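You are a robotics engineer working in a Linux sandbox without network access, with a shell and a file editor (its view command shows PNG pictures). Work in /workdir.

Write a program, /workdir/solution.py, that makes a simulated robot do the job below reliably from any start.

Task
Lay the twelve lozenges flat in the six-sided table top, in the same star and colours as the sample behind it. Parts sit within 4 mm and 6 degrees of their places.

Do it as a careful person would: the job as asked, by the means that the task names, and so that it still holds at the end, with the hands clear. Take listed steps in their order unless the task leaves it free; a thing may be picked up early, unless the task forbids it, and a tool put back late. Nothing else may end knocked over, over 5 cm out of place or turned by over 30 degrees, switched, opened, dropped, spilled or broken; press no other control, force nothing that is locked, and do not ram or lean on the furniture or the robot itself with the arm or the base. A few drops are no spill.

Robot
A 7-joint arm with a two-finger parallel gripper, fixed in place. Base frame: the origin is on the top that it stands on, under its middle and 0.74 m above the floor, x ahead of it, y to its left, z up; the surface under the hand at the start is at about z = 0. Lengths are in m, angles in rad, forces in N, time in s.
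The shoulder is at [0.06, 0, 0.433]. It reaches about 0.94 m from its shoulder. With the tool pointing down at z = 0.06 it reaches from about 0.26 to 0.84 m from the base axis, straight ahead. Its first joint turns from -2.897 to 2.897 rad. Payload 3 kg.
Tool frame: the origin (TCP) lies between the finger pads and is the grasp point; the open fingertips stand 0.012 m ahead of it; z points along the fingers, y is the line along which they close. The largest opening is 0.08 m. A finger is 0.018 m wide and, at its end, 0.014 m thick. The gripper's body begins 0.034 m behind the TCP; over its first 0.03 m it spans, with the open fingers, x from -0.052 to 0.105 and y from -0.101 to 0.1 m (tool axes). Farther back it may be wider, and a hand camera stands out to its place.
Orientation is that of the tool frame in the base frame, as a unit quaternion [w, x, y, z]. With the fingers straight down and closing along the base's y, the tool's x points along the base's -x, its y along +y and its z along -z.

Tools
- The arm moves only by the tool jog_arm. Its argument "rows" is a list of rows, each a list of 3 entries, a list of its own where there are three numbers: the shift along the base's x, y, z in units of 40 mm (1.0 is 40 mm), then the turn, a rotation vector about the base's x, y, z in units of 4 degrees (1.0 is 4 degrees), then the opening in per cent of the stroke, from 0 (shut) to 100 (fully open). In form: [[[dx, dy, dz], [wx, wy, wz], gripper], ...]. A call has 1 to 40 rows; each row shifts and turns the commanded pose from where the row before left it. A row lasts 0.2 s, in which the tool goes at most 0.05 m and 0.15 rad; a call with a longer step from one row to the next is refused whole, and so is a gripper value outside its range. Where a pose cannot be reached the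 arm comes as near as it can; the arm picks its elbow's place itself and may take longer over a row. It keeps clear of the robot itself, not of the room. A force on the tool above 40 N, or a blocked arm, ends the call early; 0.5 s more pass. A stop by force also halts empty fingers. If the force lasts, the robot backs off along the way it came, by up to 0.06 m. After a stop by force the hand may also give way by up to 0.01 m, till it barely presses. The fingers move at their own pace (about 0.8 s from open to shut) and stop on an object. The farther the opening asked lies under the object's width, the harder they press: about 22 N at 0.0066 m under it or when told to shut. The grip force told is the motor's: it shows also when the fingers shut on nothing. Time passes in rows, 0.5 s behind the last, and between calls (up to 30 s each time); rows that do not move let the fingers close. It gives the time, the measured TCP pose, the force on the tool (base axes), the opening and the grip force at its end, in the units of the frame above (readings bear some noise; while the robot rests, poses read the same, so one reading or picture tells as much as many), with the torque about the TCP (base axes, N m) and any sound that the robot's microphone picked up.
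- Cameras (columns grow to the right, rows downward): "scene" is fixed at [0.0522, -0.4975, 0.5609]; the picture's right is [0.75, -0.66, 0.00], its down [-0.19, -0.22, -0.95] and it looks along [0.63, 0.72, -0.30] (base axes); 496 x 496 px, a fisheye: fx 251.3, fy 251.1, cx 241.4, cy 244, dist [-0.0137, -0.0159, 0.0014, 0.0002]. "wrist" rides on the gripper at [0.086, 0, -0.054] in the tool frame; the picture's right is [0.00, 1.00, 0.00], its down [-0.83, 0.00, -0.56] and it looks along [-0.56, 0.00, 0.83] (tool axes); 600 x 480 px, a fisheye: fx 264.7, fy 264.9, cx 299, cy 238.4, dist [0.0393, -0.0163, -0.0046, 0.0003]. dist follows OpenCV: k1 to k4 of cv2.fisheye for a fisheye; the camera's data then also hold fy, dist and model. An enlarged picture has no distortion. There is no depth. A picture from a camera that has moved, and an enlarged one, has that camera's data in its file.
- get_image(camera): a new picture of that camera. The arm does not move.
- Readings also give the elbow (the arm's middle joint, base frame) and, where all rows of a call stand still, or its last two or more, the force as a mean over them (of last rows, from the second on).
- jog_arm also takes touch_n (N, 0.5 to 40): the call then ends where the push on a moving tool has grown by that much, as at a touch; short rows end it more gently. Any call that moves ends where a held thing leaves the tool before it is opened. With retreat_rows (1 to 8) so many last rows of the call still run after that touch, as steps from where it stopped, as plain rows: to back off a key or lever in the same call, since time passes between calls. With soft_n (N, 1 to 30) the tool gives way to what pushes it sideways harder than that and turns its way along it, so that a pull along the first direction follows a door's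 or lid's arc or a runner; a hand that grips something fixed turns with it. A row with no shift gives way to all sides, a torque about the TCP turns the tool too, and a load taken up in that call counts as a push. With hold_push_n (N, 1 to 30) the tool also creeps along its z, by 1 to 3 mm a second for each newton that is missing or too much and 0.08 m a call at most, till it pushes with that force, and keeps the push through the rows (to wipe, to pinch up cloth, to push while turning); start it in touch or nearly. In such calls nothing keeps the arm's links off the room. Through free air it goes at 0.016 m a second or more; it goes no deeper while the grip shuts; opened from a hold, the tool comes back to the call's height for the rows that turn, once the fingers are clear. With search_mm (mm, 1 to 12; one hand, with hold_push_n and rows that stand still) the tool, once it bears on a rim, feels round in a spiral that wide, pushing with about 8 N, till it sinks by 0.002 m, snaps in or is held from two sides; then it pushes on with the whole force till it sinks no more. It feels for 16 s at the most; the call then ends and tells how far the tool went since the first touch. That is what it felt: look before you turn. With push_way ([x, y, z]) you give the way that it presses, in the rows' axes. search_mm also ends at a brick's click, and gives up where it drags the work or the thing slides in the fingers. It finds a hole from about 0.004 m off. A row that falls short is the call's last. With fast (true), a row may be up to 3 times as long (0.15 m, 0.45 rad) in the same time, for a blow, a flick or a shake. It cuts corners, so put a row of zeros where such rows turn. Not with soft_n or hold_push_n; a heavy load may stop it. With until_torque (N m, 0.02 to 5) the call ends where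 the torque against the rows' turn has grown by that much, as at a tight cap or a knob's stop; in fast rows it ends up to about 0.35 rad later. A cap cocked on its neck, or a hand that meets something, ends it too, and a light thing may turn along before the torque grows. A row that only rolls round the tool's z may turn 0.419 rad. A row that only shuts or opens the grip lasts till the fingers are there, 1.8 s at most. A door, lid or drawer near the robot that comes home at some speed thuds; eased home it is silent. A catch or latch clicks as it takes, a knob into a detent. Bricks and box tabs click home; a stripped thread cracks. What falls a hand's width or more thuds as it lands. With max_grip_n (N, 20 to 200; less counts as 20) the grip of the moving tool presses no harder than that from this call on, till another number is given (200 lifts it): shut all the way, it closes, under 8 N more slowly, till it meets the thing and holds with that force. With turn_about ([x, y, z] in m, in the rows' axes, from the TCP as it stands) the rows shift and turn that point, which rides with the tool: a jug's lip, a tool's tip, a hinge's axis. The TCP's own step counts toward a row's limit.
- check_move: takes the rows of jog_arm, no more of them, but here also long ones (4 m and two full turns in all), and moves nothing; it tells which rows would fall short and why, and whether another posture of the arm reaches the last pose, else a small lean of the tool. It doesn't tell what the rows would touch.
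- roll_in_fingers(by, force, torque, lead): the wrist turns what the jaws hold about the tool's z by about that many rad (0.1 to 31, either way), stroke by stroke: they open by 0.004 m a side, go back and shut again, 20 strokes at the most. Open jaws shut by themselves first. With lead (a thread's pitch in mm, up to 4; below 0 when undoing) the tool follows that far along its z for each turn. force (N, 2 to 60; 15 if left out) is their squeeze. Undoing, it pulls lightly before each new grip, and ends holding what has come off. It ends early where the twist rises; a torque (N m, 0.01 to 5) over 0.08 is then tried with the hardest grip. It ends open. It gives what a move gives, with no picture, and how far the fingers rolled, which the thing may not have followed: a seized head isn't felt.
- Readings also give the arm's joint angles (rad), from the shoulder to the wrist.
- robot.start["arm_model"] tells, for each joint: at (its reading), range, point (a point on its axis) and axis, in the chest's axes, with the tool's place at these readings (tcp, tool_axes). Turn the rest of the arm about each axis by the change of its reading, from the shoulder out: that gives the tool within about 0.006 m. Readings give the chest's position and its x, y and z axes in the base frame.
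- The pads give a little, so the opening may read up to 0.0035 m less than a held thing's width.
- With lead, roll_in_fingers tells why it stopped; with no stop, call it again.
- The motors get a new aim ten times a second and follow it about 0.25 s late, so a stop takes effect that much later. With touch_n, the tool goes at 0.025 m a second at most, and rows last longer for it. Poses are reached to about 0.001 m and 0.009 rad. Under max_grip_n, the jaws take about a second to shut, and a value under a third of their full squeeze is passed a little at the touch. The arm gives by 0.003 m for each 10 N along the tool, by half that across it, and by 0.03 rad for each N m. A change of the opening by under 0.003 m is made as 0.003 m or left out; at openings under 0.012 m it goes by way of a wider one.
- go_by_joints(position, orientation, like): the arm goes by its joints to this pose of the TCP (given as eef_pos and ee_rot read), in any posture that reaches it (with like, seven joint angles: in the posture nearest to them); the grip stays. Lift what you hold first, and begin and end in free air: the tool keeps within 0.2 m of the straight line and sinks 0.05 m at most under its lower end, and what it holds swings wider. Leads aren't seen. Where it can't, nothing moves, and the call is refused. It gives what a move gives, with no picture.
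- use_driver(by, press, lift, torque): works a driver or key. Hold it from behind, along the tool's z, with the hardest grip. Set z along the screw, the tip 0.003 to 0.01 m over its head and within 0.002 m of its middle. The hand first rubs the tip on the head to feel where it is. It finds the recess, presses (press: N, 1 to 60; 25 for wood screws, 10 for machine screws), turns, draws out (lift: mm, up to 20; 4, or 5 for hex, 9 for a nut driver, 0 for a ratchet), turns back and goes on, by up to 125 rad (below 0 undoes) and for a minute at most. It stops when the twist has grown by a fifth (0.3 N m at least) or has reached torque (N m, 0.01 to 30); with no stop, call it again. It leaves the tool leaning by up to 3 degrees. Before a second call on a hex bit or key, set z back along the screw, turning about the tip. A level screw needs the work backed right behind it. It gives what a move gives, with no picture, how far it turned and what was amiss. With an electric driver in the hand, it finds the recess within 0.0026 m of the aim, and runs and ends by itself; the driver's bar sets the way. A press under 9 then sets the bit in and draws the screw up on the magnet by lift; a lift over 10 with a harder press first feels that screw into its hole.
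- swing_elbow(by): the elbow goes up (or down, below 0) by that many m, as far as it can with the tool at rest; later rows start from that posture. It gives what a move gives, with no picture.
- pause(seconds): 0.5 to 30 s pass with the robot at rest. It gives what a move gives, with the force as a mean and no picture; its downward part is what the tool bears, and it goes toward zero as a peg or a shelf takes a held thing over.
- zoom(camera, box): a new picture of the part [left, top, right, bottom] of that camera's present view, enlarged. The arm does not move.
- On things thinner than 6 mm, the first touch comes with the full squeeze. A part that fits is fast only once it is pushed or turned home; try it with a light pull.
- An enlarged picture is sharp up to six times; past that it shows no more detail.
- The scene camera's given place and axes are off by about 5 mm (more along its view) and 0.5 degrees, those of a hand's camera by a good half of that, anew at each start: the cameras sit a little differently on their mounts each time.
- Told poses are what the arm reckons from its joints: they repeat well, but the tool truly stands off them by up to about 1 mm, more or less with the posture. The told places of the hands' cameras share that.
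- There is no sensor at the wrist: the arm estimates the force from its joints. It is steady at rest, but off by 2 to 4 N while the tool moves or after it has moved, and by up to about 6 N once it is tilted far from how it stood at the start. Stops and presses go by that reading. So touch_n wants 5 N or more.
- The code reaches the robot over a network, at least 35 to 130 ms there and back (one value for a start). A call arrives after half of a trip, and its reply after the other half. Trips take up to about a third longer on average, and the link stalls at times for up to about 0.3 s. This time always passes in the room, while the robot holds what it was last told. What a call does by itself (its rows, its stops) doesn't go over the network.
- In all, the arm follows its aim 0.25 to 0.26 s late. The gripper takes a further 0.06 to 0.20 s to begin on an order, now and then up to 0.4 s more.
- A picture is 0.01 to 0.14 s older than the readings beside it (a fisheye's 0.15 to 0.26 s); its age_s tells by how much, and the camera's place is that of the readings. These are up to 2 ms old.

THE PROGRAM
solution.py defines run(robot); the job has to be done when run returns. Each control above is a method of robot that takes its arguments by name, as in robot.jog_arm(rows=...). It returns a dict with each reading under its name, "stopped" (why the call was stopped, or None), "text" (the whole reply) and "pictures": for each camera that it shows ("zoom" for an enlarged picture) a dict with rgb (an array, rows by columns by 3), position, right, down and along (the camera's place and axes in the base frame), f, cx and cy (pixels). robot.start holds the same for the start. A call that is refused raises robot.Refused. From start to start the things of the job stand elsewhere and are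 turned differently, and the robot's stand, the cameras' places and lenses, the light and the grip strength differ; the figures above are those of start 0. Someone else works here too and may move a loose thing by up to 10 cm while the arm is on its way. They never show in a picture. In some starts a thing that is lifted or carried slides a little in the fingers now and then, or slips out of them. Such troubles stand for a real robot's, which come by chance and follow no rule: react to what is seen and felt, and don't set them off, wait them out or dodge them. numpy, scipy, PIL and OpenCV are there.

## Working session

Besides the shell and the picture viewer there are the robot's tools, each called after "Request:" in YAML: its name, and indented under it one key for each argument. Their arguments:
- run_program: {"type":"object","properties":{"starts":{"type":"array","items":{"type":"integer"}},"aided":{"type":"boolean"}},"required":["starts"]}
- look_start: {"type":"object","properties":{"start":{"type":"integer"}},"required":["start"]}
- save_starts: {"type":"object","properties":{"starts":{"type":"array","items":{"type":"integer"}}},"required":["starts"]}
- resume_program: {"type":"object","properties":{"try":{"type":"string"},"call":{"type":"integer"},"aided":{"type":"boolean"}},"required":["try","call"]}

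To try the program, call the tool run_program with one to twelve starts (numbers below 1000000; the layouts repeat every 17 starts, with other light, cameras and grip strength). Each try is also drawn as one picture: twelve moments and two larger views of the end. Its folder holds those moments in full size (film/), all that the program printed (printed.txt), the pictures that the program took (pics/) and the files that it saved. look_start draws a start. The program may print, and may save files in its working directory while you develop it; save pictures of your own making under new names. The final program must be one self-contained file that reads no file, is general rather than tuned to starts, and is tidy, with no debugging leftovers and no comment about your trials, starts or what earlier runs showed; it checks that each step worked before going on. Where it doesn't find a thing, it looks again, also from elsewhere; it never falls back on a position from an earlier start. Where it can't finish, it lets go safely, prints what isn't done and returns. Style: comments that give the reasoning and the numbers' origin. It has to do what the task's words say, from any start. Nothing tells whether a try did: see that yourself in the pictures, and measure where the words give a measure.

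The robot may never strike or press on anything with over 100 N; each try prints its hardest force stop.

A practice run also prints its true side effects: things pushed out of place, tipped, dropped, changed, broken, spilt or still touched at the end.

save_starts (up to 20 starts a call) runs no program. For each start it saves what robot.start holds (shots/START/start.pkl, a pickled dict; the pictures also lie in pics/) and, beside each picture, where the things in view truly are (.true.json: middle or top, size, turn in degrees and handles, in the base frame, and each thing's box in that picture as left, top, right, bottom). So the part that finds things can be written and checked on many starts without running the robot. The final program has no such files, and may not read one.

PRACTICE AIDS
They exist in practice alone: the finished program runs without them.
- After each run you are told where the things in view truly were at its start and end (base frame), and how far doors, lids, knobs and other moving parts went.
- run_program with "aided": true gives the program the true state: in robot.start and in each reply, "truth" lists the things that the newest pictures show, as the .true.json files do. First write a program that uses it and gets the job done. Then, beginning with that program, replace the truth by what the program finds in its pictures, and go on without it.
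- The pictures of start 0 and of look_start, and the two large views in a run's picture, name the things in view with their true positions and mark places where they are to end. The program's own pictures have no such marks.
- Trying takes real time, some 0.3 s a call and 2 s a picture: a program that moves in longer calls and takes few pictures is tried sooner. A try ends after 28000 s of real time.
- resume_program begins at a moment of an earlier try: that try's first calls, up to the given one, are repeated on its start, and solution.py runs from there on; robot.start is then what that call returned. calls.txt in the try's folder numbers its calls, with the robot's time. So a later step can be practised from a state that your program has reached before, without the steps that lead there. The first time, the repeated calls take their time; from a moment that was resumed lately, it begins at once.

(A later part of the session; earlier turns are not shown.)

```bash
cd /workdir && cat src/p5_job.py
```

```text
# ---------------------------------------------------------------- the hand's poses

OVERLAP = 0.006         # how much of a lozenge's height the fingertips take
FINGER_GAP = 0.0015     # they stay this far above other things: the told pose is good to 1 mm
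WIDE = FLATS + 0.014    # the opening for taking a lozenge
AJAR = FLATS + 0.007    # and for letting it go
CARRY_Z = 0.09          # of the TCP: low, so that a piece that slips does not fall far

# Points on the hand in the tool frame: the gripper's body, the camera across it, the wrist.
BODY = np.array(
    [(x, y, z) for z in (-0.034, -0.065, -0.1)
     for xs, ys in (((-0.034, 0, 0.034), np.linspace(-0.101, 0.101, 9)),
                    ((-0.052, 0.07, 0.105), (-0.05, 0, 0.05))) for x in xs for y in ys]
    + [heading(a) * 0.09 + (0, 0, z) for a in np.arange(16) * np.pi / 8 for z in (-0.14, -0.2, -0.3)])


def fingers(opening):
    """Points on the fingers, which are 18 x 14 mm at the tip and thicker farther up."""
    return np.array([(x, side * (opening / 2 + y), z) for side in (-1, 1) for x in (-0.009, 0, 0.009)
                     for y, z in ((0.001, TIP), (0.007, TIP), (0.014, TIP), (0.02, 0))])


def fingertips_at(point, yaw, pitch):
    """The tool's pose with the middle of its tips at a point, pitched about the closing line."""
    pose = level(*point, yaw) @ frame(turn=(0, pitch, 0)) @ frame((0, 0, TIP))
    pose[:3, :3] = pose[:3, :3] @ DOWN
    return pose


def grasps(most_pitch):
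    """Tool poses in a lozenge's frame that grip two parallel sides, each with a cost.

    The pads stay flat on the sides at any pitch, which extends the reach inward and outward.
    """
    return [(fingertips_at((0, 0, -OVERLAP), np.radians(yaw), np.radians(pitch)), abs(pitch) / 6)
            for yaw in (30, -30) for pitch in range(-most_pitch, most_pitch + 1, 6)]


def backed_off(tool):
    """The pose at carrying height on the tool's own axis."""
    return shifted(tool, tool[:3, 2] * (CARRY_Z - tool[2, 3]) / tool[2, 2])


def above(tool):
    return shifted(tool, (0, 0, CARRY_Z - tool[2, 3]))


def strain(tool):
    """How awkward a pose is for the arm; infinite if it is not a centimetre inside its reach.

    By the arm's model, the tool reaches from 0.24 to 0.78 m when it points down at the bench.
    Leaning the hand adds 0.43 m per rad to that inward and 0.16 m per rad outward.
    """
    radius, bearing, _, roll, *_ = polar(tool)
    lean = -tool[:3, 2] @ heading(bearing)
    if (radius + 0.43 * lean < 0.252 or radius + 0.16 * lean > 0.768
            or abs(roll - ROLL_MIDDLE) > np.radians(150)):
        return np.inf
    return abs(roll) / 2        # with no roll, the camera looks away from the robot and from glare


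# ---------------------------------------------------------------- the job

class Setback(Exception):
    """A step did not work out. The job goes on after a fresh look at everything."""


class Job:
    def __init__(self, robot):
        self.arm = Arm(robot)
        self.bench = None
        self.held = None            # the piece in the fingers
        self.in_camera = None       # its pose in the camera's frame
        self.lain = []              # the points on the bench where pieces were found
        self.reachable = {}

    # ---- getting about

    def clear(self, tools, margin):
        return all(self.bench.fixtures(apply(tool, BODY)).min() > margin for tool in tools)

    def route(self, goal):
        """Poses that lead to the goal, or None: in to a radius where the hand can turn freely
        between the robot's own base and the sample, round, and out again."""
        ends = polar(self.arm.aim), polar(goal)
        for outer, height in ((0.42, CARRY_Z), (0.33, CARRY_Z), (0.31, 0.13), (0.31, 0.34)):
            (leave, up), (arrive, over) = [
                [from_polar(np.clip(radius, 0.31, outer), bearing, h, roll)
                 for h in (z, max(z, height))] for radius, bearing, z, roll, *_ in ends]
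            way = [leave, up, over, arrive, goal]
            if self.clear(path([self.arm.aim, *way], 0.02, 0.1)[1:], 0.008) and self.arm.reaches(*way):
                return way
        return None

    def travel(self, goal):
        way = self.route(goal)
        if not (way and self.arm.move(*way)):
            raise Setback("the arm did not get to where it was sent")

    def can_work_at(self, tool):
        """Whether the arm gets to this low pose, clear of the room and of the robot itself."""
        if strain(tool) == np.inf or not self.clear([tool, above(tool)], 0.012):
            return False
        if self.bench.clearance(apply(tool, BODY)).min() < 0.005:
            return False
        key = tool.round(3).tobytes()
        if key not in self.reachable:
            ends = [from_polar(0.36, bearing, 0.13, roll)
                    for _, bearing, _, roll, *_ in map(polar, (self.arm.aim, tool))]
            self.reachable[key] = self.arm.reaches(*ends, backed_off(tool), tool)
        return self.reachable[key]

    def rise(self, height):
        """Up from wherever the hand is, by way of a radius at which the arm reaches any height."""
        low = self.arm.aim if self.arm.aim[2, 3] > CARRY_Z else above(self.arm.aim)
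        _, bearing, z, roll, *_ = polar(low)
        self.arm.move(low)
        self.arm.move(from_polar(0.31, bearing, z, roll), from_polar(0.31, bearing, height, roll))

    # ---- looking

    def views_from(self, poses):
        views = []
        for pose in poses:
            self.arm.move(pose)
            views.append(self.arm.look())
        return views

    def survey(self, attempt):
        """Looks over the whole bench. Each further attempt looks from other places."""
        radius, height, turn = ((0.30, 0.31, 0), (0.40, 0.36, 16), (0.29, 0.33, -10))[attempt % 3]
        self.arm.opening = STROKE
        self.rise(height)
        bearings = np.radians(np.arange(-80, 81, 32) + turn)
        if attempt:
            bearings = np.r_[bearings[0] - 0.55, bearings, bearings[-1] + 0.55]
        if polar(self.arm.aim)[1] > 0:
            bearings = bearings[::-1]
        views = self.views_from([from_polar(radius, bearing, height) for bearing in bearings])
        if self.bench is None:
            close = self.learn_layout(views)
        else:
            sample = find_sample(views, self.bench.tray)
            self.bench.sample = self.bench.sample if sample is None else sample
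            close = self.tray_views()
        self.bench.pieces = []
        for view in close:
            self.bench.anchor(view)
        self.bench.take_stock(views + close)
        self.lain = self.lain or [np.array([*piece.pose[:2, 3], THICK]) for piece in self.bench.pieces]
        self.reachable.clear()

    def learn_layout(self, views):
        """Finds the tray and the sample, reads the pattern, and gives close views of the tray."""
        tray = find_tray(views)
        sample = None if tray is None else find_sample(views, tray)
        if sample is None:
            raise Setback("the table top and its sample were not both found")
        # The hand hides the sample's top, unless it is tipped to look ahead.
        ahead = self.views_from([from_polar(0.33, polar(sample)[1], 0.33, lean_y=-0.35)])
        reading = read_sample(views + ahead, sample)
        if reading is None:
            raise Setback("the sample's pattern was not all in view")
        self.bench = Bench(tray, sample, *reading)
        close = self.tray_views()
        self.bench = Bench(calibrate(views + close, tray, self.arm.mount), sample, *reading)
        return close

    def tray_views(self):
        """Close views of the tray with the hand turned four ways."""
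        radius, bearing, *_ = polar(self.bench.tray)
        views = []
        for height, roll in ((0.18, 0), (0.14, -1.3), (0.14, 1.5), (0.14, 2.9)):
            way = self.route(from_polar(max(radius + 0.01, 0.315), bearing, height, roll))
            if way and self.arm.move(*way):
                views.append(self.arm.look())
        return views

    def recheck(self, piece):
        """Measures a piece from where the hand is; it may not be where it was last seen."""
        view = self.arm.look()
        told = view.pose
        if self.bench.over_tray(piece.pose):
            self.bench.anchor(view)
        flat = tilt_of(piece.pose) < 0.03
        seen = self.bench.measure([view], piece.pose, flat, 0.006, piece)
        if seen is None or np.linalg.norm(seen.tone - self.bench.woods[piece.wood]) > 1.6:
            raise Setback("a lozenge is not where it was expected")
        piece.pose = seen.pose
        return told @ inverse(view.pose)

    def look_at_held(self, anchor=False):
        """The held piece's pose; anchored, it is measured against the tray in the same picture."""
        if not abs(self.arm.width - FLATS) < 0.004:
            raise Setback("the fingers do not hold a lozenge")
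        view = self.arm.look()
        expected = view.pose @ self.in_camera
        pose, (worst, mean) = fit([view], LOZENGE, expected, [0.003] * 3 + [0.05] * 3,
                                  [0.003, 0.002, 0.001])
        if mean < 0.7:
            raise Setback("the lozenge was not made out in the fingers")
        self.in_camera = inverse(view.pose) @ pose
        if anchor:
            view.blank(LOZENGE, pose)
            self.bench.anchor(view)
        return view.pose @ self.in_camera

    # ---- handling

    def can_take(self, piece, tool):
        points = apply(tool, fingers(WIDE))
        return self.bench.clearance(points, piece).min() > 0.001 and self.can_work_at(tool)

    def take(self, piece, tool):
        """Grips a piece with the tool as planned, and lifts it."""
        grasp = inverse(piece.pose) @ tool
        self.arm.opening = WIDE
        self.travel(backed_off(tool))
        to_told = self.recheck(piece)
        tool = to_told @ piece.pose @ grasp
        tool[2, 3] = (piece.pose @ grasp)[2, 3]
        camera = inverse(self.arm.pose) @ self.arm.camera
        self.arm.move(shifted(tool, -0.022 * tool[:3, 2]))
        if not self.arm.feel(tool):
            raise Setback("the fingers met something on the way down")
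        self.arm.grip(0)
        self.held = piece
        self.in_camera = inverse(camera) @ inverse(grasp)
        self.bench.pieces.remove(piece)
        self.arm.move(backed_off(tool))
        return self.look_at_held()

    def let_go(self, pose):
        """Opens the fingers, lifts them, and checks that the piece lies at the pose."""
        piece, self.held = self.held, None
        self.arm.grip(AJAR)
        piece.pose = pose
        self.bench.pieces.append(piece)
        self.arm.move(above(self.arm.aim))
        self.recheck(piece)

    def drop_needed(self, tool):
        """How far above this pose the piece is let go, so that the fingers touch nothing."""
        lifts = np.arange(0, 0.03, 0.0005)
        points = apply(tool, np.vstack([fingers(FLATS), fingers(AJAR + 0.004)]))
        gaps = self.bench.clearance(points + lifts[:, None, None] * (0, 0, 1)).min(axis=1)
        return lifts[np.argmax(np.r_[gaps[:-1] >= FINGER_GAP, True])]

    def way_in(self, goal):
        """The pose near the goal at which a piece goes down with the widest gap round it."""
        shifts = [np.array([x, y, 0]) * 0.0005 for x in range(-8, 9) for y in range(-8, 9)]
        return shifted(goal, max(shifts, key=lambda shift: (
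            min(self.bench.room(shifted(goal, shift)), 0.003) - 0.15 * np.linalg.norm(shift))))

    def lay(self, goal, pose):
        """Lays the held piece, now at pose, down at the goal.

        The fingers cannot enter the joints. So they hold only the top of the piece, lower it
        into its gap till they are just above its neighbours, and let it sink the rest of the way.
        """
        in_tray = self.bench.over_tray(goal)
        entry = self.way_in(goal)

        def tool_for(place):
            return place @ inverse(pose) @ seen_from

        seen_from = self.arm.pose
        self.travel(above(tool_for(entry)))
        pose, seen_from = self.look_at_held(in_tray), self.arm.pose
        if in_tray:
            self.arm.feel(shifted(tool_for(entry), (0, 0, THICK + 0.004)))
            pose, seen_from = self.look_at_held(True), self.arm.pose
            self.arm.move(shifted(tool_for(entry), (0, 0, THICK + 0.002)))
        drop = (0, 0, max(self.drop_needed(tool_for(place)) for place in (entry, goal)) + 0.0005)
        if not self.arm.feel(shifted(tool_for(entry), drop)):
            raise Setback("the lozenge met something on the way down")
        if apart(entry, goal) > 0:
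            self.arm.feel(shifted(tool_for(goal), drop))
        self.let_go(goal)

    def slide(self, piece, goal):
        """Presses the shut fingers on a piece's top and slides it to the goal; false if the arm
        cannot get there. The pads grip the wood better than the wood grips the tray."""
        goal = aligned(goal, piece.pose)
        contacts = [fingertips_at((0, y, 0), np.radians(yaw), np.radians(pitch))
                    for pitch in (0, 6, -6, 12, -12) for y in (0, 0.01, -0.01)
                    for yaw in (90, -90, 0, 180)]
        contact = next((contact for contact in contacts
                        if all(self.can_work_at(pose @ contact) for pose in (goal, piece.pose))), None)
        if contact is None:
            return False
        self.arm.opening = 0
        self.travel(above(piece.pose @ contact))
        to_told = self.recheck(piece)
        start, end = to_told @ piece.pose @ contact, to_told @ goal @ contact
        self.arm.move(shifted(start, (0, 0, 0.012)))
        if self.arm.feel(shifted(start, (0, 0, -0.008))):
            raise Setback("the fingers did not meet the lozenge's top")
        # The arm gives by 3 mm for 10 N, which is the push wanted.
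        press = (0, 0, self.arm.pose[2, 3] - start[2, 3] - 0.003)
        self.arm.press_along(shifted(start, press), shifted(end, press))
        self.arm.opening = 0
        self.arm.move(above(self.arm.aim))
        self.arm.grip(STROKE)
        piece.pose = goal
        self.recheck(piece)
        return True

    # ---- deciding

    def open_cells(self):
        return [cell for cell in self.bench.cells
                if not any(piece.lies_in(cell) for piece in self.bench.pieces)]

    def loose_pieces(self):
        return [piece for piece in self.bench.pieces
                if not any(piece.lies_in(cell) for cell in self.bench.cells)]

    def transfer(self, pieces, goals, most_pitch):
        """Takes one of the pieces to one of the goals with one grasp, by the easiest way there
        is; false if there is none."""
        ways = [(cost + strain(start @ grasp) + strain(end @ grasp), piece, start, end, grasp)
                for grasp, cost in grasps(most_pitch) for piece in pieces
                for start in twins(piece.pose) for goal in goals for end in twins(goal)]
        for _, piece, start, end, grasp in sorted(ways, key=lambda way: way[0]):
            if (self.bench.room(end, piece) > -0.001 and self.can_work_at(end @ grasp)
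                    and self.can_take(piece, start @ grasp)):
                piece.pose = start
                self.lay(end, self.take(piece, start @ grasp))
                return True
        return False

    def spare_places(self):
        """Free places where the arm works at ease. They are taken from where pieces have lain
        and half way between two such, since there is sure to be bench there."""
        points = [(a + b) / 2 for a, b in itertools.combinations_with_replacement(self.lain, 2)]
        free = [point for point in points if self.bench.fixtures(point) > 0.08
                and self.bench.clearance(apply(frame(point), TRAY.rim * 0.47)).min() > 0.008]
        free.sort(key=lambda point: abs(np.linalg.norm(point[:2] - AXIS) - 0.45))
        return [level(*point, yaw) for point in free[:3] for yaw in np.radians((0, 60, 120))]

    def step(self):
        """Does the next thing that brings the pattern on; false if there is nothing it can do."""
        cells, loose = self.open_cells(), self.loose_pieces()
        for piece, cell in itertools.product(loose, cells):
            if (piece.lies_in(cell, 0.05, 0.3) and abs(piece.pose[2, 3] - LAID_Z) < 0.002
                    and tilt_of(piece.pose) < 0.03 and self.slide(piece, cell.pose)):
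                return True
        strays = [piece for piece in loose if self.bench.over_tray(piece.pose)]
        if strays and self.transfer(strays, self.spare_places(), 18):
            return True
        # The corners come first: they rest against the rim, and then frame the star.
        cells = [cell for cell in cells if cell in self.bench.cells[:6]] or cells
        # Of these, the ones nearest the robot are the choosiest about the grasp.
        for cell in sorted(cells, key=lambda cell: polar(cell.pose)[0]):
            pieces = [piece for piece in loose if piece.wood == cell.wood]
            if self.transfer(pieces, [self.nearest_workable(cell)], 12):
                return True
        # What lies too near or too far for a steep grasp is first put where it can be taken anew.
        wanted = [piece for piece in loose if any(piece.wood == cell.wood for cell in cells)]
        return self.transfer(wanted, self.spare_places(), 42)

    def nearest_workable(self, cell):
        """The cell's pose, or where the robot's own base is in the open hand's way, a pose
        farther in from which the piece can be slid home."""
        inward = (self.bench.tray[:3, 3] - cell.pose[:3, 3]) * (1, 1, 0)
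        for share in (0, 0.25, 0.48):
            pose = shifted(cell.pose, share * inward)
            if any(self.can_work_at(twin @ grasp) for grasp, _ in sorted(
                    grasps(12), key=lambda item: item[1]) for twin in twins(pose)):
                return pose
        return cell.pose

    def free_hand(self):
        """After a setback: lifts the hand, and sets down what it may still hold."""
        if self.arm.aim[2, 3] < CARRY_Z:
            self.arm.move(above(self.arm.aim))
        if self.held and self.arm.width > 0.01:
            for place in self.spare_places():
                tool = place @ grasps(0)[0][0]
                way = self.can_work_at(tool) and self.route(above(tool))
                if way and self.arm.move(*way):
                    break
            self.arm.feel(shifted(self.arm.aim, (0, 0, 0.02 - self.arm.aim[2, 3])))
            self.arm.grip(min(self.arm.width + 0.012, STROKE))
            self.arm.move(above(self.arm.aim))
        self.held = None

    def work(self):
        """Surveys, and lays pieces till a step fails or none is left; then surveys again.

        The job is done when a survey finds every cell filled. It is given up after several
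        rounds in a row that brought it no further.
        """
        fewest, idle, lost = 13, 0, 0
        while idle < 7:
            try:
                self.survey(lost)
                lost = lost + 1 if len(self.bench.pieces) < len(self.bench.cells) else 0
                if not self.open_cells():
                    return True
                for _ in range(24):
                    if not (self.open_cells() and self.step()):
                        break
            except Setback as setback:
                print(f"Looking again: {setback}.")
                lost += self.bench is None
                self.free_hand()
            left = len(self.open_cells()) if self.bench else 12
            fewest, idle = min(left, fewest), 0 if left < fewest else idle + 1
        return False


def run(robot):
    job = Job(robot)
    done = job.work()
    job.arm.opening = STROKE
    job.rise(0.3)
    if done:
        print("All twelve lozenges lie in their places.")
    elif job.bench:
        print(f"Not done: {len(job.open_cells())} of the twelve places are not filled.")
    else:
        print("Not done: the table top or its sample was not found; nothing was moved.")
```

View /workdir/start0/pics/000_scene.png

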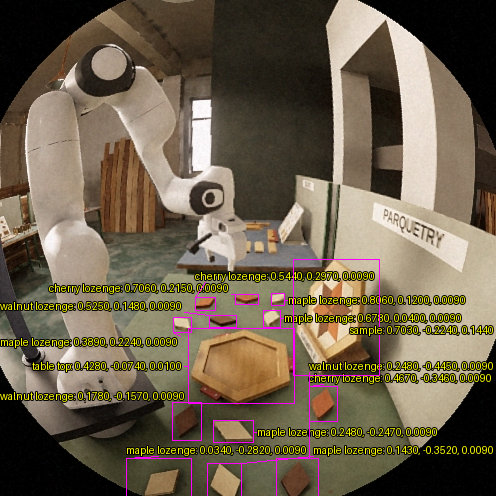

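```bash
cd /workdir && cat dev/e_elbow.py; cat runs/010_start3/printed.txt | cut -c1-220 | head -60; cat dev/kin.py dev/lib.py; cat runs/009_start3/printed.txt | cut -c1-200 | head -70
```

```text
def run(robot):
    last={}
    class R:
        start=robot.start
        def jog_arm(s,**k):
            r=robot.jog_arm(**k);last['r']=r;return r
        def __getattr__(s,n): return getattr(robot,n)
    arm=Arm(R())
    def go(*c):
        ok=arm.move(from_polar(c[0],np.radians(c[1]),c[2],*np.radians(c[3:])));r=last['r'];print(c,ok,np.round(r['joint angles'],2).tolist(),r['elbow'])
    def swing(by=.3):
        r=robot.swing_elbow(by=by);print('swing',r['text'].split('\n')[-1][:150],r['clock']-last['r']['clock'],np.round(r['joint angles'],2).tolist(),r['elbow'],np.round(np.array(r['eef_pos'])-last['r']['eef_pos'],4))
    go(.30,10,.31,0);go(.33,10,.33,0,0,-20);go(.315,10,.31,0);go(.315,10,.18,0);go(.315,10,.14,-75);go(.315,10,.14,165);go(.31,10,.09,0)
    go(.36,-70,.09,-25,0,6);go(.31,-70,.09,-25);go(.31,-10,.09,-20);go(.22,-10,.09,-20,0,6);go(.22,-10,.05,-20,0,6);go(.22,-10,.09,-20,0,6);go(.31,-10,.09,-20);swing()
    go(.22,10,.09,50,0,12);go(.22,10,.05,50,0,12);go(.22,10,.09,50,0,12);go(.33,10,.09,50);go(.42,10,.09,0);swing();go(.6,40,.09,0);go(.36,30,.09,0);go(.36,30,.31,0);go(.3,30,.31,0);swing();go(.3,80,.31,0);go(.3,-80,.31,0)
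(0.3, 10, 0.31, 0) True [0.6, -0.66, -0.52, 2.97, -0.43, 0.82, 0.31] [-0.0319, -0.1119, 0.726]
(0.33, 10, 0.33, 0, 0, -20) True [0.78, -0.88, -0.85, 3.03, -1.06, 0.67, 0.68] [-0.0449, -0.19, 0.677]
(0.315, 10, 0.31, 0) True [0.95, -0.77, -0.9, 2.9, -0.75, 0.94, 0.54] [0.0059, -0.186, 0.696]
(0.315, 10, 0.18, 0) True [1.6, -0.12, -1.59, 2.95, -0.56, 0.22, 0.38] [0.143, -0.0361, 0.7469]
(0.315, 10, 0.14, -75) True [2.57, -0.25, -2.66, 2.86, -1.03, 0.13, 2.06] [0.2052, -0.048, 0.7219]
(0.315, 10, 0.14, 165) True [1.9, -0.53, -2.08, 2.8, -1.43, 0.46, -1.89] [0.1898, -0.16, 0.686]
(0.31, 10, 0.09, 0) True [2.05, -0.72, -2.3, 2.7, -1.72, 0.52, 1.19] [0.2299, -0.192, 0.635]
(0.36, -70, 0.09, -25, 0, 6) True [1.1, -0.56, -2.59, 2.61, -1.08, 0.3, 1.19] [-0.006, -0.222, 0.663]
(0.31, -70, 0.09, -25) True [1.1, -0.51, -2.66, 2.7, -1.64, 0.23, 1.68] [-0.0052, -0.2121, 0.6729]
(0.31, -10, 0.09, -20) True [1.62, -0.78, -2.23, 2.71, -1.74, 0.61, 1.52] [0.1381, -0.255, 0.6219]
(0.22, -10, 0.09, -20, 0, 6) True [1.61, -0.62, -2.37, 2.88, -1.79, 0.46, 1.52] [0.1279, -0.2299, 0.6549]
(0.22, -10, 0.05, -20, 0, 6) True [1.68, -0.81, -2.48, 2.79, -1.95, 0.55, 1.62] [0.141, -0.266, 0.604]
(0.22, -10, 0.09, -20, 0, 6) True [1.62, -0.62, -2.37, 2.88, -1.78, 0.46, 1.52] [0.1281, -0.229, 0.6549]
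(0.31, -10, 0.09, -20) True [1.72, -0.7, -2.31, 2.7, -1.71, 0.5, 1.53] [0.157, -0.234, 0.6389]
swing chest axes: [[1.0, 0.0001, 0.0], [-0.0001, 1.0, 0.0], [0.0, 0.0, 1.0]] 1.5 [2.24, -0.49, -2.74, 2.69, -1.61, 0.18, 1.58] [0.2191, -0.151, 0.6751] [0.0001 0.0005 0.0003]
(0.22, 10, 0.09, 50, 0, 12) True [2.23, -0.51, -2.4, 2.88, -1.68, 0.54, 0.44] [0.2311, -0.1309, 0.678]
(0.22, 10, 0.05, 50, 0, 12) True [2.3, -0.71, -2.51, 2.79, -1.86, 0.62, 0.56] [0.267, -0.1581, 0.6299]
(0.22, 10, 0.09, 50, 0, 12) True [2.24, -0.51, -2.4, 2.88, -1.66, 0.54, 0.44] [0.232, -0.1291, 0.679]
(0.33, 10, 0.09, 50) True [2.22, -0.64, -2.4, 2.66, -1.62, 0.42, 0.3] [0.2481, -0.156, 0.6499]
(0.42, 10, 0.09, 0) True [2.3, -0.74, -2.37, 2.44, -1.36, 0.5, 0.95] [0.275, -0.153, 0.625]
swing chest axes: [[1.0, 0.0001, 0.0], [-0.0001, 1.0, 0.0], [0.0, 0.0, 1.0]] 1.3999999999999986 [2.75, -0.56, -2.77, 2.49, -1.0, 0.23, 0.74] [0.2861, -0.0609, 0.6611] [-0.0001 -0.0003 -0.0004]
(0.6, 40, 0.09, 0) True [2.86, -1.25, -2.09, 1.86, -1.38, 1.0, 0.74] [0.381, -0.019, 0.492]
(0.36, 30, 0.09, 0) True [2.23, -1.02, -2.1, 2.6, -1.7, 0.84, 1.06] [0.2949, -0.1858, 0.5629]
(0.36, 30, 0.31, 0) True [1.7, -0.98, -1.24, 2.73, -1.03, 1.16, 0.74] [0.168, -0.236, 0.6321]
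(0.3, 30, 0.31, 0) True [1.5, -1.1, -1.11, 2.9, -1.02, 1.22, 0.74] [0.1139, -0.271, 0.6079]
swing chest axes: [[1.0, 0.0, 0.0], [0.0, 1.0, 0.0], [0.0, 0.0, 1.0]] 1.7999999999999972 [0.82, -0.63, -0.37, 2.98, -0.31, 0.79, 0.22] [-0.003, -0.1121, 0.733] [-0.0005  0.0001  0.0004]
(0.3, 80, 0.31, 0) True [1.48, -0.61, -0.1, 2.99, -0.09, 0.76, 0.06] [0.0581, -0.1131, 0.739]
(0.3, -80, 0.31, 0) True [-0.67, -0.82, -0.87, 2.94, -0.74, 0.96, 0.54] [-0.1321, 0.073, 0.687]
from lib import *
from scipy.spatial.transform import Rotation as Rot
from scipy.optimize import least_squares
st=start(0);M=st['arm_model']
at=np.array(M['at']);rg=np.array(M['range']);pt=np.array(M['point'])+[0,0,0.433];ax=np.array(M['axis']);ax/=np.linalg.norm(ax,axis=1)[:,None]
def fk(q):
    R=np.eye(3);t=np.zeros(3);P=[];A=[]
    for i in range(7):
        P.append(R@pt[i]+t);A.append(R@ax[i])
        Ri=Rot.from_rotvec(ax[i]*(q[i]-at[i])).as_matrix()
        t=t+R@(pt[i]-Ri@pt[i]);R=R@Ri
    return R@(np.array(M['tcp'])+[0,0,0.433])+t,R@np.array(M['tool_axes']).T,np.array(P),np.array(A)
def down(yaw): return Rot.from_euler('z',yaw).as_matrix()@np.diag([-1.,1,-1])
def ik(p,R,q0):
    def f(q):
        a,b,_,_=fk(q);return np.r_[(a-p)*10,Rot.from_matrix(b@R.T).as_rotvec()*2,0.003*q[2]]
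    r=least_squares(f,np.clip(q0,rg[:,0]+.03,rg[:,1]-.03),bounds=(rg[:,0]+.02,rg[:,1]-.02),max_nfev=40)
    return r.x,np.linalg.norm(r.fun[:6])
if __name__=='__main__':
    print(np.round(fk(np.zeros(7))[2],4),fk(np.zeros(7))[:2])
    for z in (0.022,0.04,0.07,0.1,0.13,0.16,0.2,0.25,0.3):
        ok=[r for r in np.arange(0.14,0.36,0.01) if ik(np.array([0.06+r,0,z]),down(0),[0,.7,0,2.8,0,-.3,0])[1]<2e-3]
        ok2=[r for r in np.arange(0.7,0.84,0.01) if ik(np.array([0.06+r,0,z]),down(0),[0,1,0,.8,0,1.3,0])[1]<2e-3]
        print(z,round(min(ok),2),round(max(ok2),2))
    for t in (10,20,30,40):
      for z in (0.025,0.06,0.1):
        R=Rot.from_euler('y',t,degrees=True).as_matrix()@down(0)
        ok=[r for r in np.arange(0.04,0.3,0.01) if ik(np.array([0.06+r,0,z]),R,[0,.7,0,2.8,0,-.3,0])[1]<2e-3]
        R=Rot.from_euler('y',-t,degrees=True).as_matrix()@down(0)
        ok2=[r for r in np.arange(0.76,0.96,0.01) if ik(np.array([0.06+r,0,z]),R,[0,1,0,.8,0,1.3,0])[1]<2e-3]
        print(t,z,round(min(ok),2),round(max(ok2),2))
    for s in range(17):
        T={(t['name'],*t['centre']):t for t in json.load(open(f'../shots/{s}/pics/000_scene.true.json'))['things']}
        for t in T.values():
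            x,y,_=t['centre'];r=np.hypot(x-.06,y);az=np.degrees(np.arctan2(y,x-.06))
            if 'loz' in t['name'] and (r<0.27 or r>0.72): print(s,t['name'],x,y,'r %.3f az %d'%(r,az),'tool x off radial',[int((t['yaw']+d-az+90)%180-90) for d in (30,-30)])
import numpy as np, cv2, pickle, json
def project(p,P):
    P=np.asarray(P,float)-p['position']
    x=P@p['right'];y=P@p['down'];z=P@p['along']
    fy=p.get('fy',p['f'])
    if p.get('model')=='fisheye':
        r=np.hypot(x,y)+1e-12;t=np.arctan2(r,z);k=p['dist'];t2=t*t
        s=t*(1+t2*(k[0]+t2*(k[1]+t2*(k[2]+t2*k[3]))))/r
        s=np.where(t>1.5,1e3,s)
        return np.stack([p['cx']+p['f']*x*s,p['cy']+fy*y*s],-1)
    return np.stack([p['cx']+p['f']*x/z,p['cy']+fy*y/z],-1)
def top(p,z,x0,x1,y0,y1,res):
    # picture: up = +x, left = +y
    xs=np.arange(x1,x0,-res);ys=np.arange(y1,y0,-res)
    X,Y=np.meshgrid(xs,ys,indexing='ij')
    uv=project(p,np.stack([X,Y,np.full_like(X,z)],-1)).astype(np.float32)
    return cv2.remap(p['rgb'],uv[...,0],uv[...,1],cv2.INTER_CUBIC)
def grid(im,x1,y1,res,step=0.05):
    im=im.copy()
    for x in np.arange(-1,1,step):
        r=int(round((x1-x)/res))
        if 0<=r<im.shape[0]:
            im[r,::3]=(0,255,255);cv2.putText(im,'%.2f'%x,(0,r),0,.35,(255,255,0))
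    for y in np.arange(-1,1,step):
        c=int(round((y1-y)/res))
        if 0<=c<im.shape[1]:
            im[::3,c]=(0,255,255);cv2.putText(im,'%.2f'%y,(c,10),0,.35,(255,255,0))
    return im
def mont(ims,n,name):
    h=max(i.shape[0] for i in ims); w=max(i.shape[1] for i in ims)
    r=(len(ims)+n-1)//n
    M=np.zeros((r*h,n*w,3),np.uint8)
    for k,i in enumerate(ims):
        if i.ndim==2:i=np.dstack([i]*3)
        M[k//n*h:k//n*h+i.shape[0],k%n*w:k%n*w+i.shape[1]]=i
    cv2.imwrite(name,M[...,::-1])
def start(s): return pickle.load(open(f'/workdir/shots/{s}/start.pkl','rb'))
import glob
def logs():
    return {int(f.split('start')[1].split('/')[0]):f for f in sorted(glob.glob('/workdir/runs/00[56]_start*/log.pkl'))}
def load(s): return pickle.load(open(logs()[s],'rb'))
def truth(L):
    T={}
    for t,r in L:
        for x in r['truth']: T[(x['name'],round(x['centre'][0],2),round(x['centre'][1],2))]=x
    return list(T.values())
survey (0,) pic 11 t=37 pieces 12 [6, 3, 3] kinds [0, 0, 0, 0, 0, 0, 2, 1, 2, 1, 2, 1] open 12 real 28
take wood 0 r 0.360 az -74 roll -25 lean 6 call 31 t=37 checks 7
    recheck #11 [-0.3, 1.5, 0.7] yaw -0.0 sup [1.0, 1.0] truth-est [0.3, 1.0, -1.0] yaw 0.5 tilt 0
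    held #12 change [0.3, -0.6, -0.6] [-0.5, 0.3, -0.1] sup [1.0, 1.0] tilt 0.5 truth-est [0.8, 1.6, -0.6] yaw -0.3 tilt 0 
  lay cell 3 off 0.0
    held #13 change [-0.2, 0.4, -1.1] [1.5, -1.1, -0.4] sup [0.0, 0.75] tilt 1.3 truth-est [-1.4, 1.8, 0.9] yaw 0.5 tilt 1 anchor [-0.6, -0.4, 0.6, 0.8, -7.3, 0.6] 1.0
    held #14 change [-0.1, -0.1, 0.3] [-0.3, 0.1, 0.2] sup [0.0, 0.7] tilt 0.2 truth-est [-0.7, 1.6, -0.0] yaw -0.1 tilt 1 anchor [-0.6, -0.3, 0.6, 2.5, -5.5, 2.2] 0.67
    recheck #15 [0.3, 0.6, 0.8] yaw 0.2 sup [1.0, 1.0] truth-est [-1.4, 1.6, -0.3] yaw -0.3 tilt 0
take wood 0 r 0.497 az 36 roll 5 lean 6 call 54 t=72 checks 13
    recheck #16 [0.0, 0.0, 0.0] yaw 0.0 sup [1.0, 1.0] truth-est [-0.1, 1.4, 0.3] yaw -0.6 tilt 0
Looking again: a lozenge is not where it was expected.
     [call 59] stop: clock: 79.4
eef_pos: [0.3112, 0.1811, 0.1491]
ee_rot: [0.001, -0.348, 0.938, -0.001]
contact_force: [-0.9, -1.0, 1.0]
torque: [0.09, -0.18, -0.16]
width: 0.0798
finger_force: 0.1
joint angles: [2.155, [0.3112, 0.1811, 0.1491] [-0.9, -1.0, 1.0] 0.0798
     [call 60] stop: clock: 80.1
eef_pos: [0.311, 0.182, 0.15]
ee_rot: [0.001, -0.348, 0.938, -0.001]
contact_force: [-0.7, -1.7, 1.1]
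torque: [0.06, -0.11, -0.12]
width: 0.0798
finger_force: 0.1
joint angles: [2.154, -0. [0.311, 0.182, 0.15] [-0.7, -1.7, 1.1] 0.0798
survey (0,) pic 27 t=107 pieces 12 [6, 3, 3] kinds [0, 0, 0, 0, 0, 0, 2, 1, 2, 1, 2, 1] open 11 real 24
take wood 0 r 0.498 az 36 roll 5 lean 6 call 87 t=107 checks 22
    recheck #27 [0.0, 0.0, 0.0] yaw 0.0 sup [1.0, 1.0] truth-est [-1.7, 1.4, 0.2] yaw -0.5 tilt 0
Looking again: a lozenge is not where it was expected.
     [call 92] stop: clock: 122.1
eef_pos: [0.3115, 0.1808, 0.15]
ee_rot: [0.001, -0.346, 0.938, -0.003]
contact_force: [-1.0, -0.7, -0.2]
torque: [-0.09, -0.21, 0.01]
width: 0.0798
finger_force: 0.1
joint angles: [2.187, [0.3115, 0.1808, 0.15] [-1.0, -0.7, -0.2] 0.0798
     [call 93] stop: clock: 122.9
eef_pos: [0.312, 0.181, 0.1502]
ee_rot: [0.001, -0.345, 0.938, -0.003]
contact_force: [-1.0, -0.5, 0.0]
torque: [-0.09, -0.23, -0.01]
width: 0.0798
finger_force: 0.0
joint angles: [2.187, [0.312, 0.181, 0.1502] [-1.0, -0.5, 0.0] 0.0798
     [call 95] stop: stopped in row 1: the arm was blocked (arm near the robot's body); the commanded pose is now the measured one [0.3095, 0.1838, 0.1576] [-0.3, -0.7, 0.2] 0.0798
     [call 97] stop: clock: 128.0
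eef_pos: [0.344, 0.1034, 0.2809]
ee_rot: [-0.001, -0.179, 0.984, 0.002]
contact_force: [0.2, 1.0, -0.2]
torque: [-0.1, -0.13, -0.03]
width: 0.0798
finger_force: 0.0
joint angles: [2.829,  [0.344, 0.1034, 0.2809] [0.2, 1.0, -0.2] 0.0798
survey (0,) pic 38 t=149 pieces 12 [6, 3, 3] kinds [0, 0, 0, 0, 0, 0, 2, 1, 2, 1, 2, 1] open 11 real 24
take wood 0 r 0.498 az 36 roll 5 lean 6 call 120 t=149 checks 31
    recheck #38 [-1.8, -0.4, 1.0] yaw -0.3 sup [1.0, 1.0] truth-est [0.5, 1.7, -0.6] yaw -0.5 tilt 0
    held #39 change [0.1, -2.2, -0.4] [0.9, 0.2, 0.1] sup [1.0, 1.0] tilt 0.6 truth-est [-0.7, 1.6, -0.1] yaw 0.3 tilt 0 
  lay cell 2 off 0.0
    held #40 change [0.0, -0.0, 0.1] [-0.3, 0.5, -0.3] sup [1.0, 1.0] tilt 0.7 truth-est [-1.7, 0.9, -0.5] yaw 0.6 tilt 1 anchor [-1.3, 0.2, -0.2, 3.9, -1.3, 4.4] 1.0
    held #41 change [-0.2, -0.2, -0.6] [-1.0, -1.1, 0.4] sup [1.0, 1.0] tilt 1.8 truth-est [-1.2, 2.2, -0.4] yaw -0.2 tilt 1 anchor [-0.9, 0.5, -0.7, 1.3, -0.2, 4.5] 0.67
    recheck #42 [0.3, -0.9, 1.1] yaw 0.2 sup [1.0, 1.0] truth-est [-1.3, 1.8, -0.6] yaw -0.3 tilt 0
take wood 0 r 0.630 az 44 roll -7 lean -0 call 143 t=179 checks 37
    recheck #43 [-2.5, -3.6, 0.7] yaw 0.5 sup [1.0, 1.0] truth-est [-0.2, 2.4, -0.0] yaw -0.2 tilt 0
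    held #44 change [-0.9, -2.1, -0.7] [0.8, -0.1, 0.0] sup [1.0, 1.0] tilt 0.5 truth-est [-0.3, 1.4, -0.1] yaw -0.1 tilt 0 
  lay cell 4 off 0.0
    held #45 change [-0.0, 0.2, 0.4] [-0.4, 0.5, -0.4] sup [1.0, 1.0] tilt 0.8 truth-est [-1.7, 2.6, -0.5] yaw 0.4 tilt 1 anchor [-1.3, 0.8, 0.5, 1.1, -0.0, 2.4] 0.5
    held #46 change [0.2, -0.7, -1.2] [-0.7, -1.5, 0.8] sup [1.0, 1.0] tilt 1.7 truth-est [-2.0, 3.6, 0.7] yaw -0.8 tilt 1 anchor [-1.6, 1.3, 0.5, 0.4, 0.2, 1.2] 0.5
```

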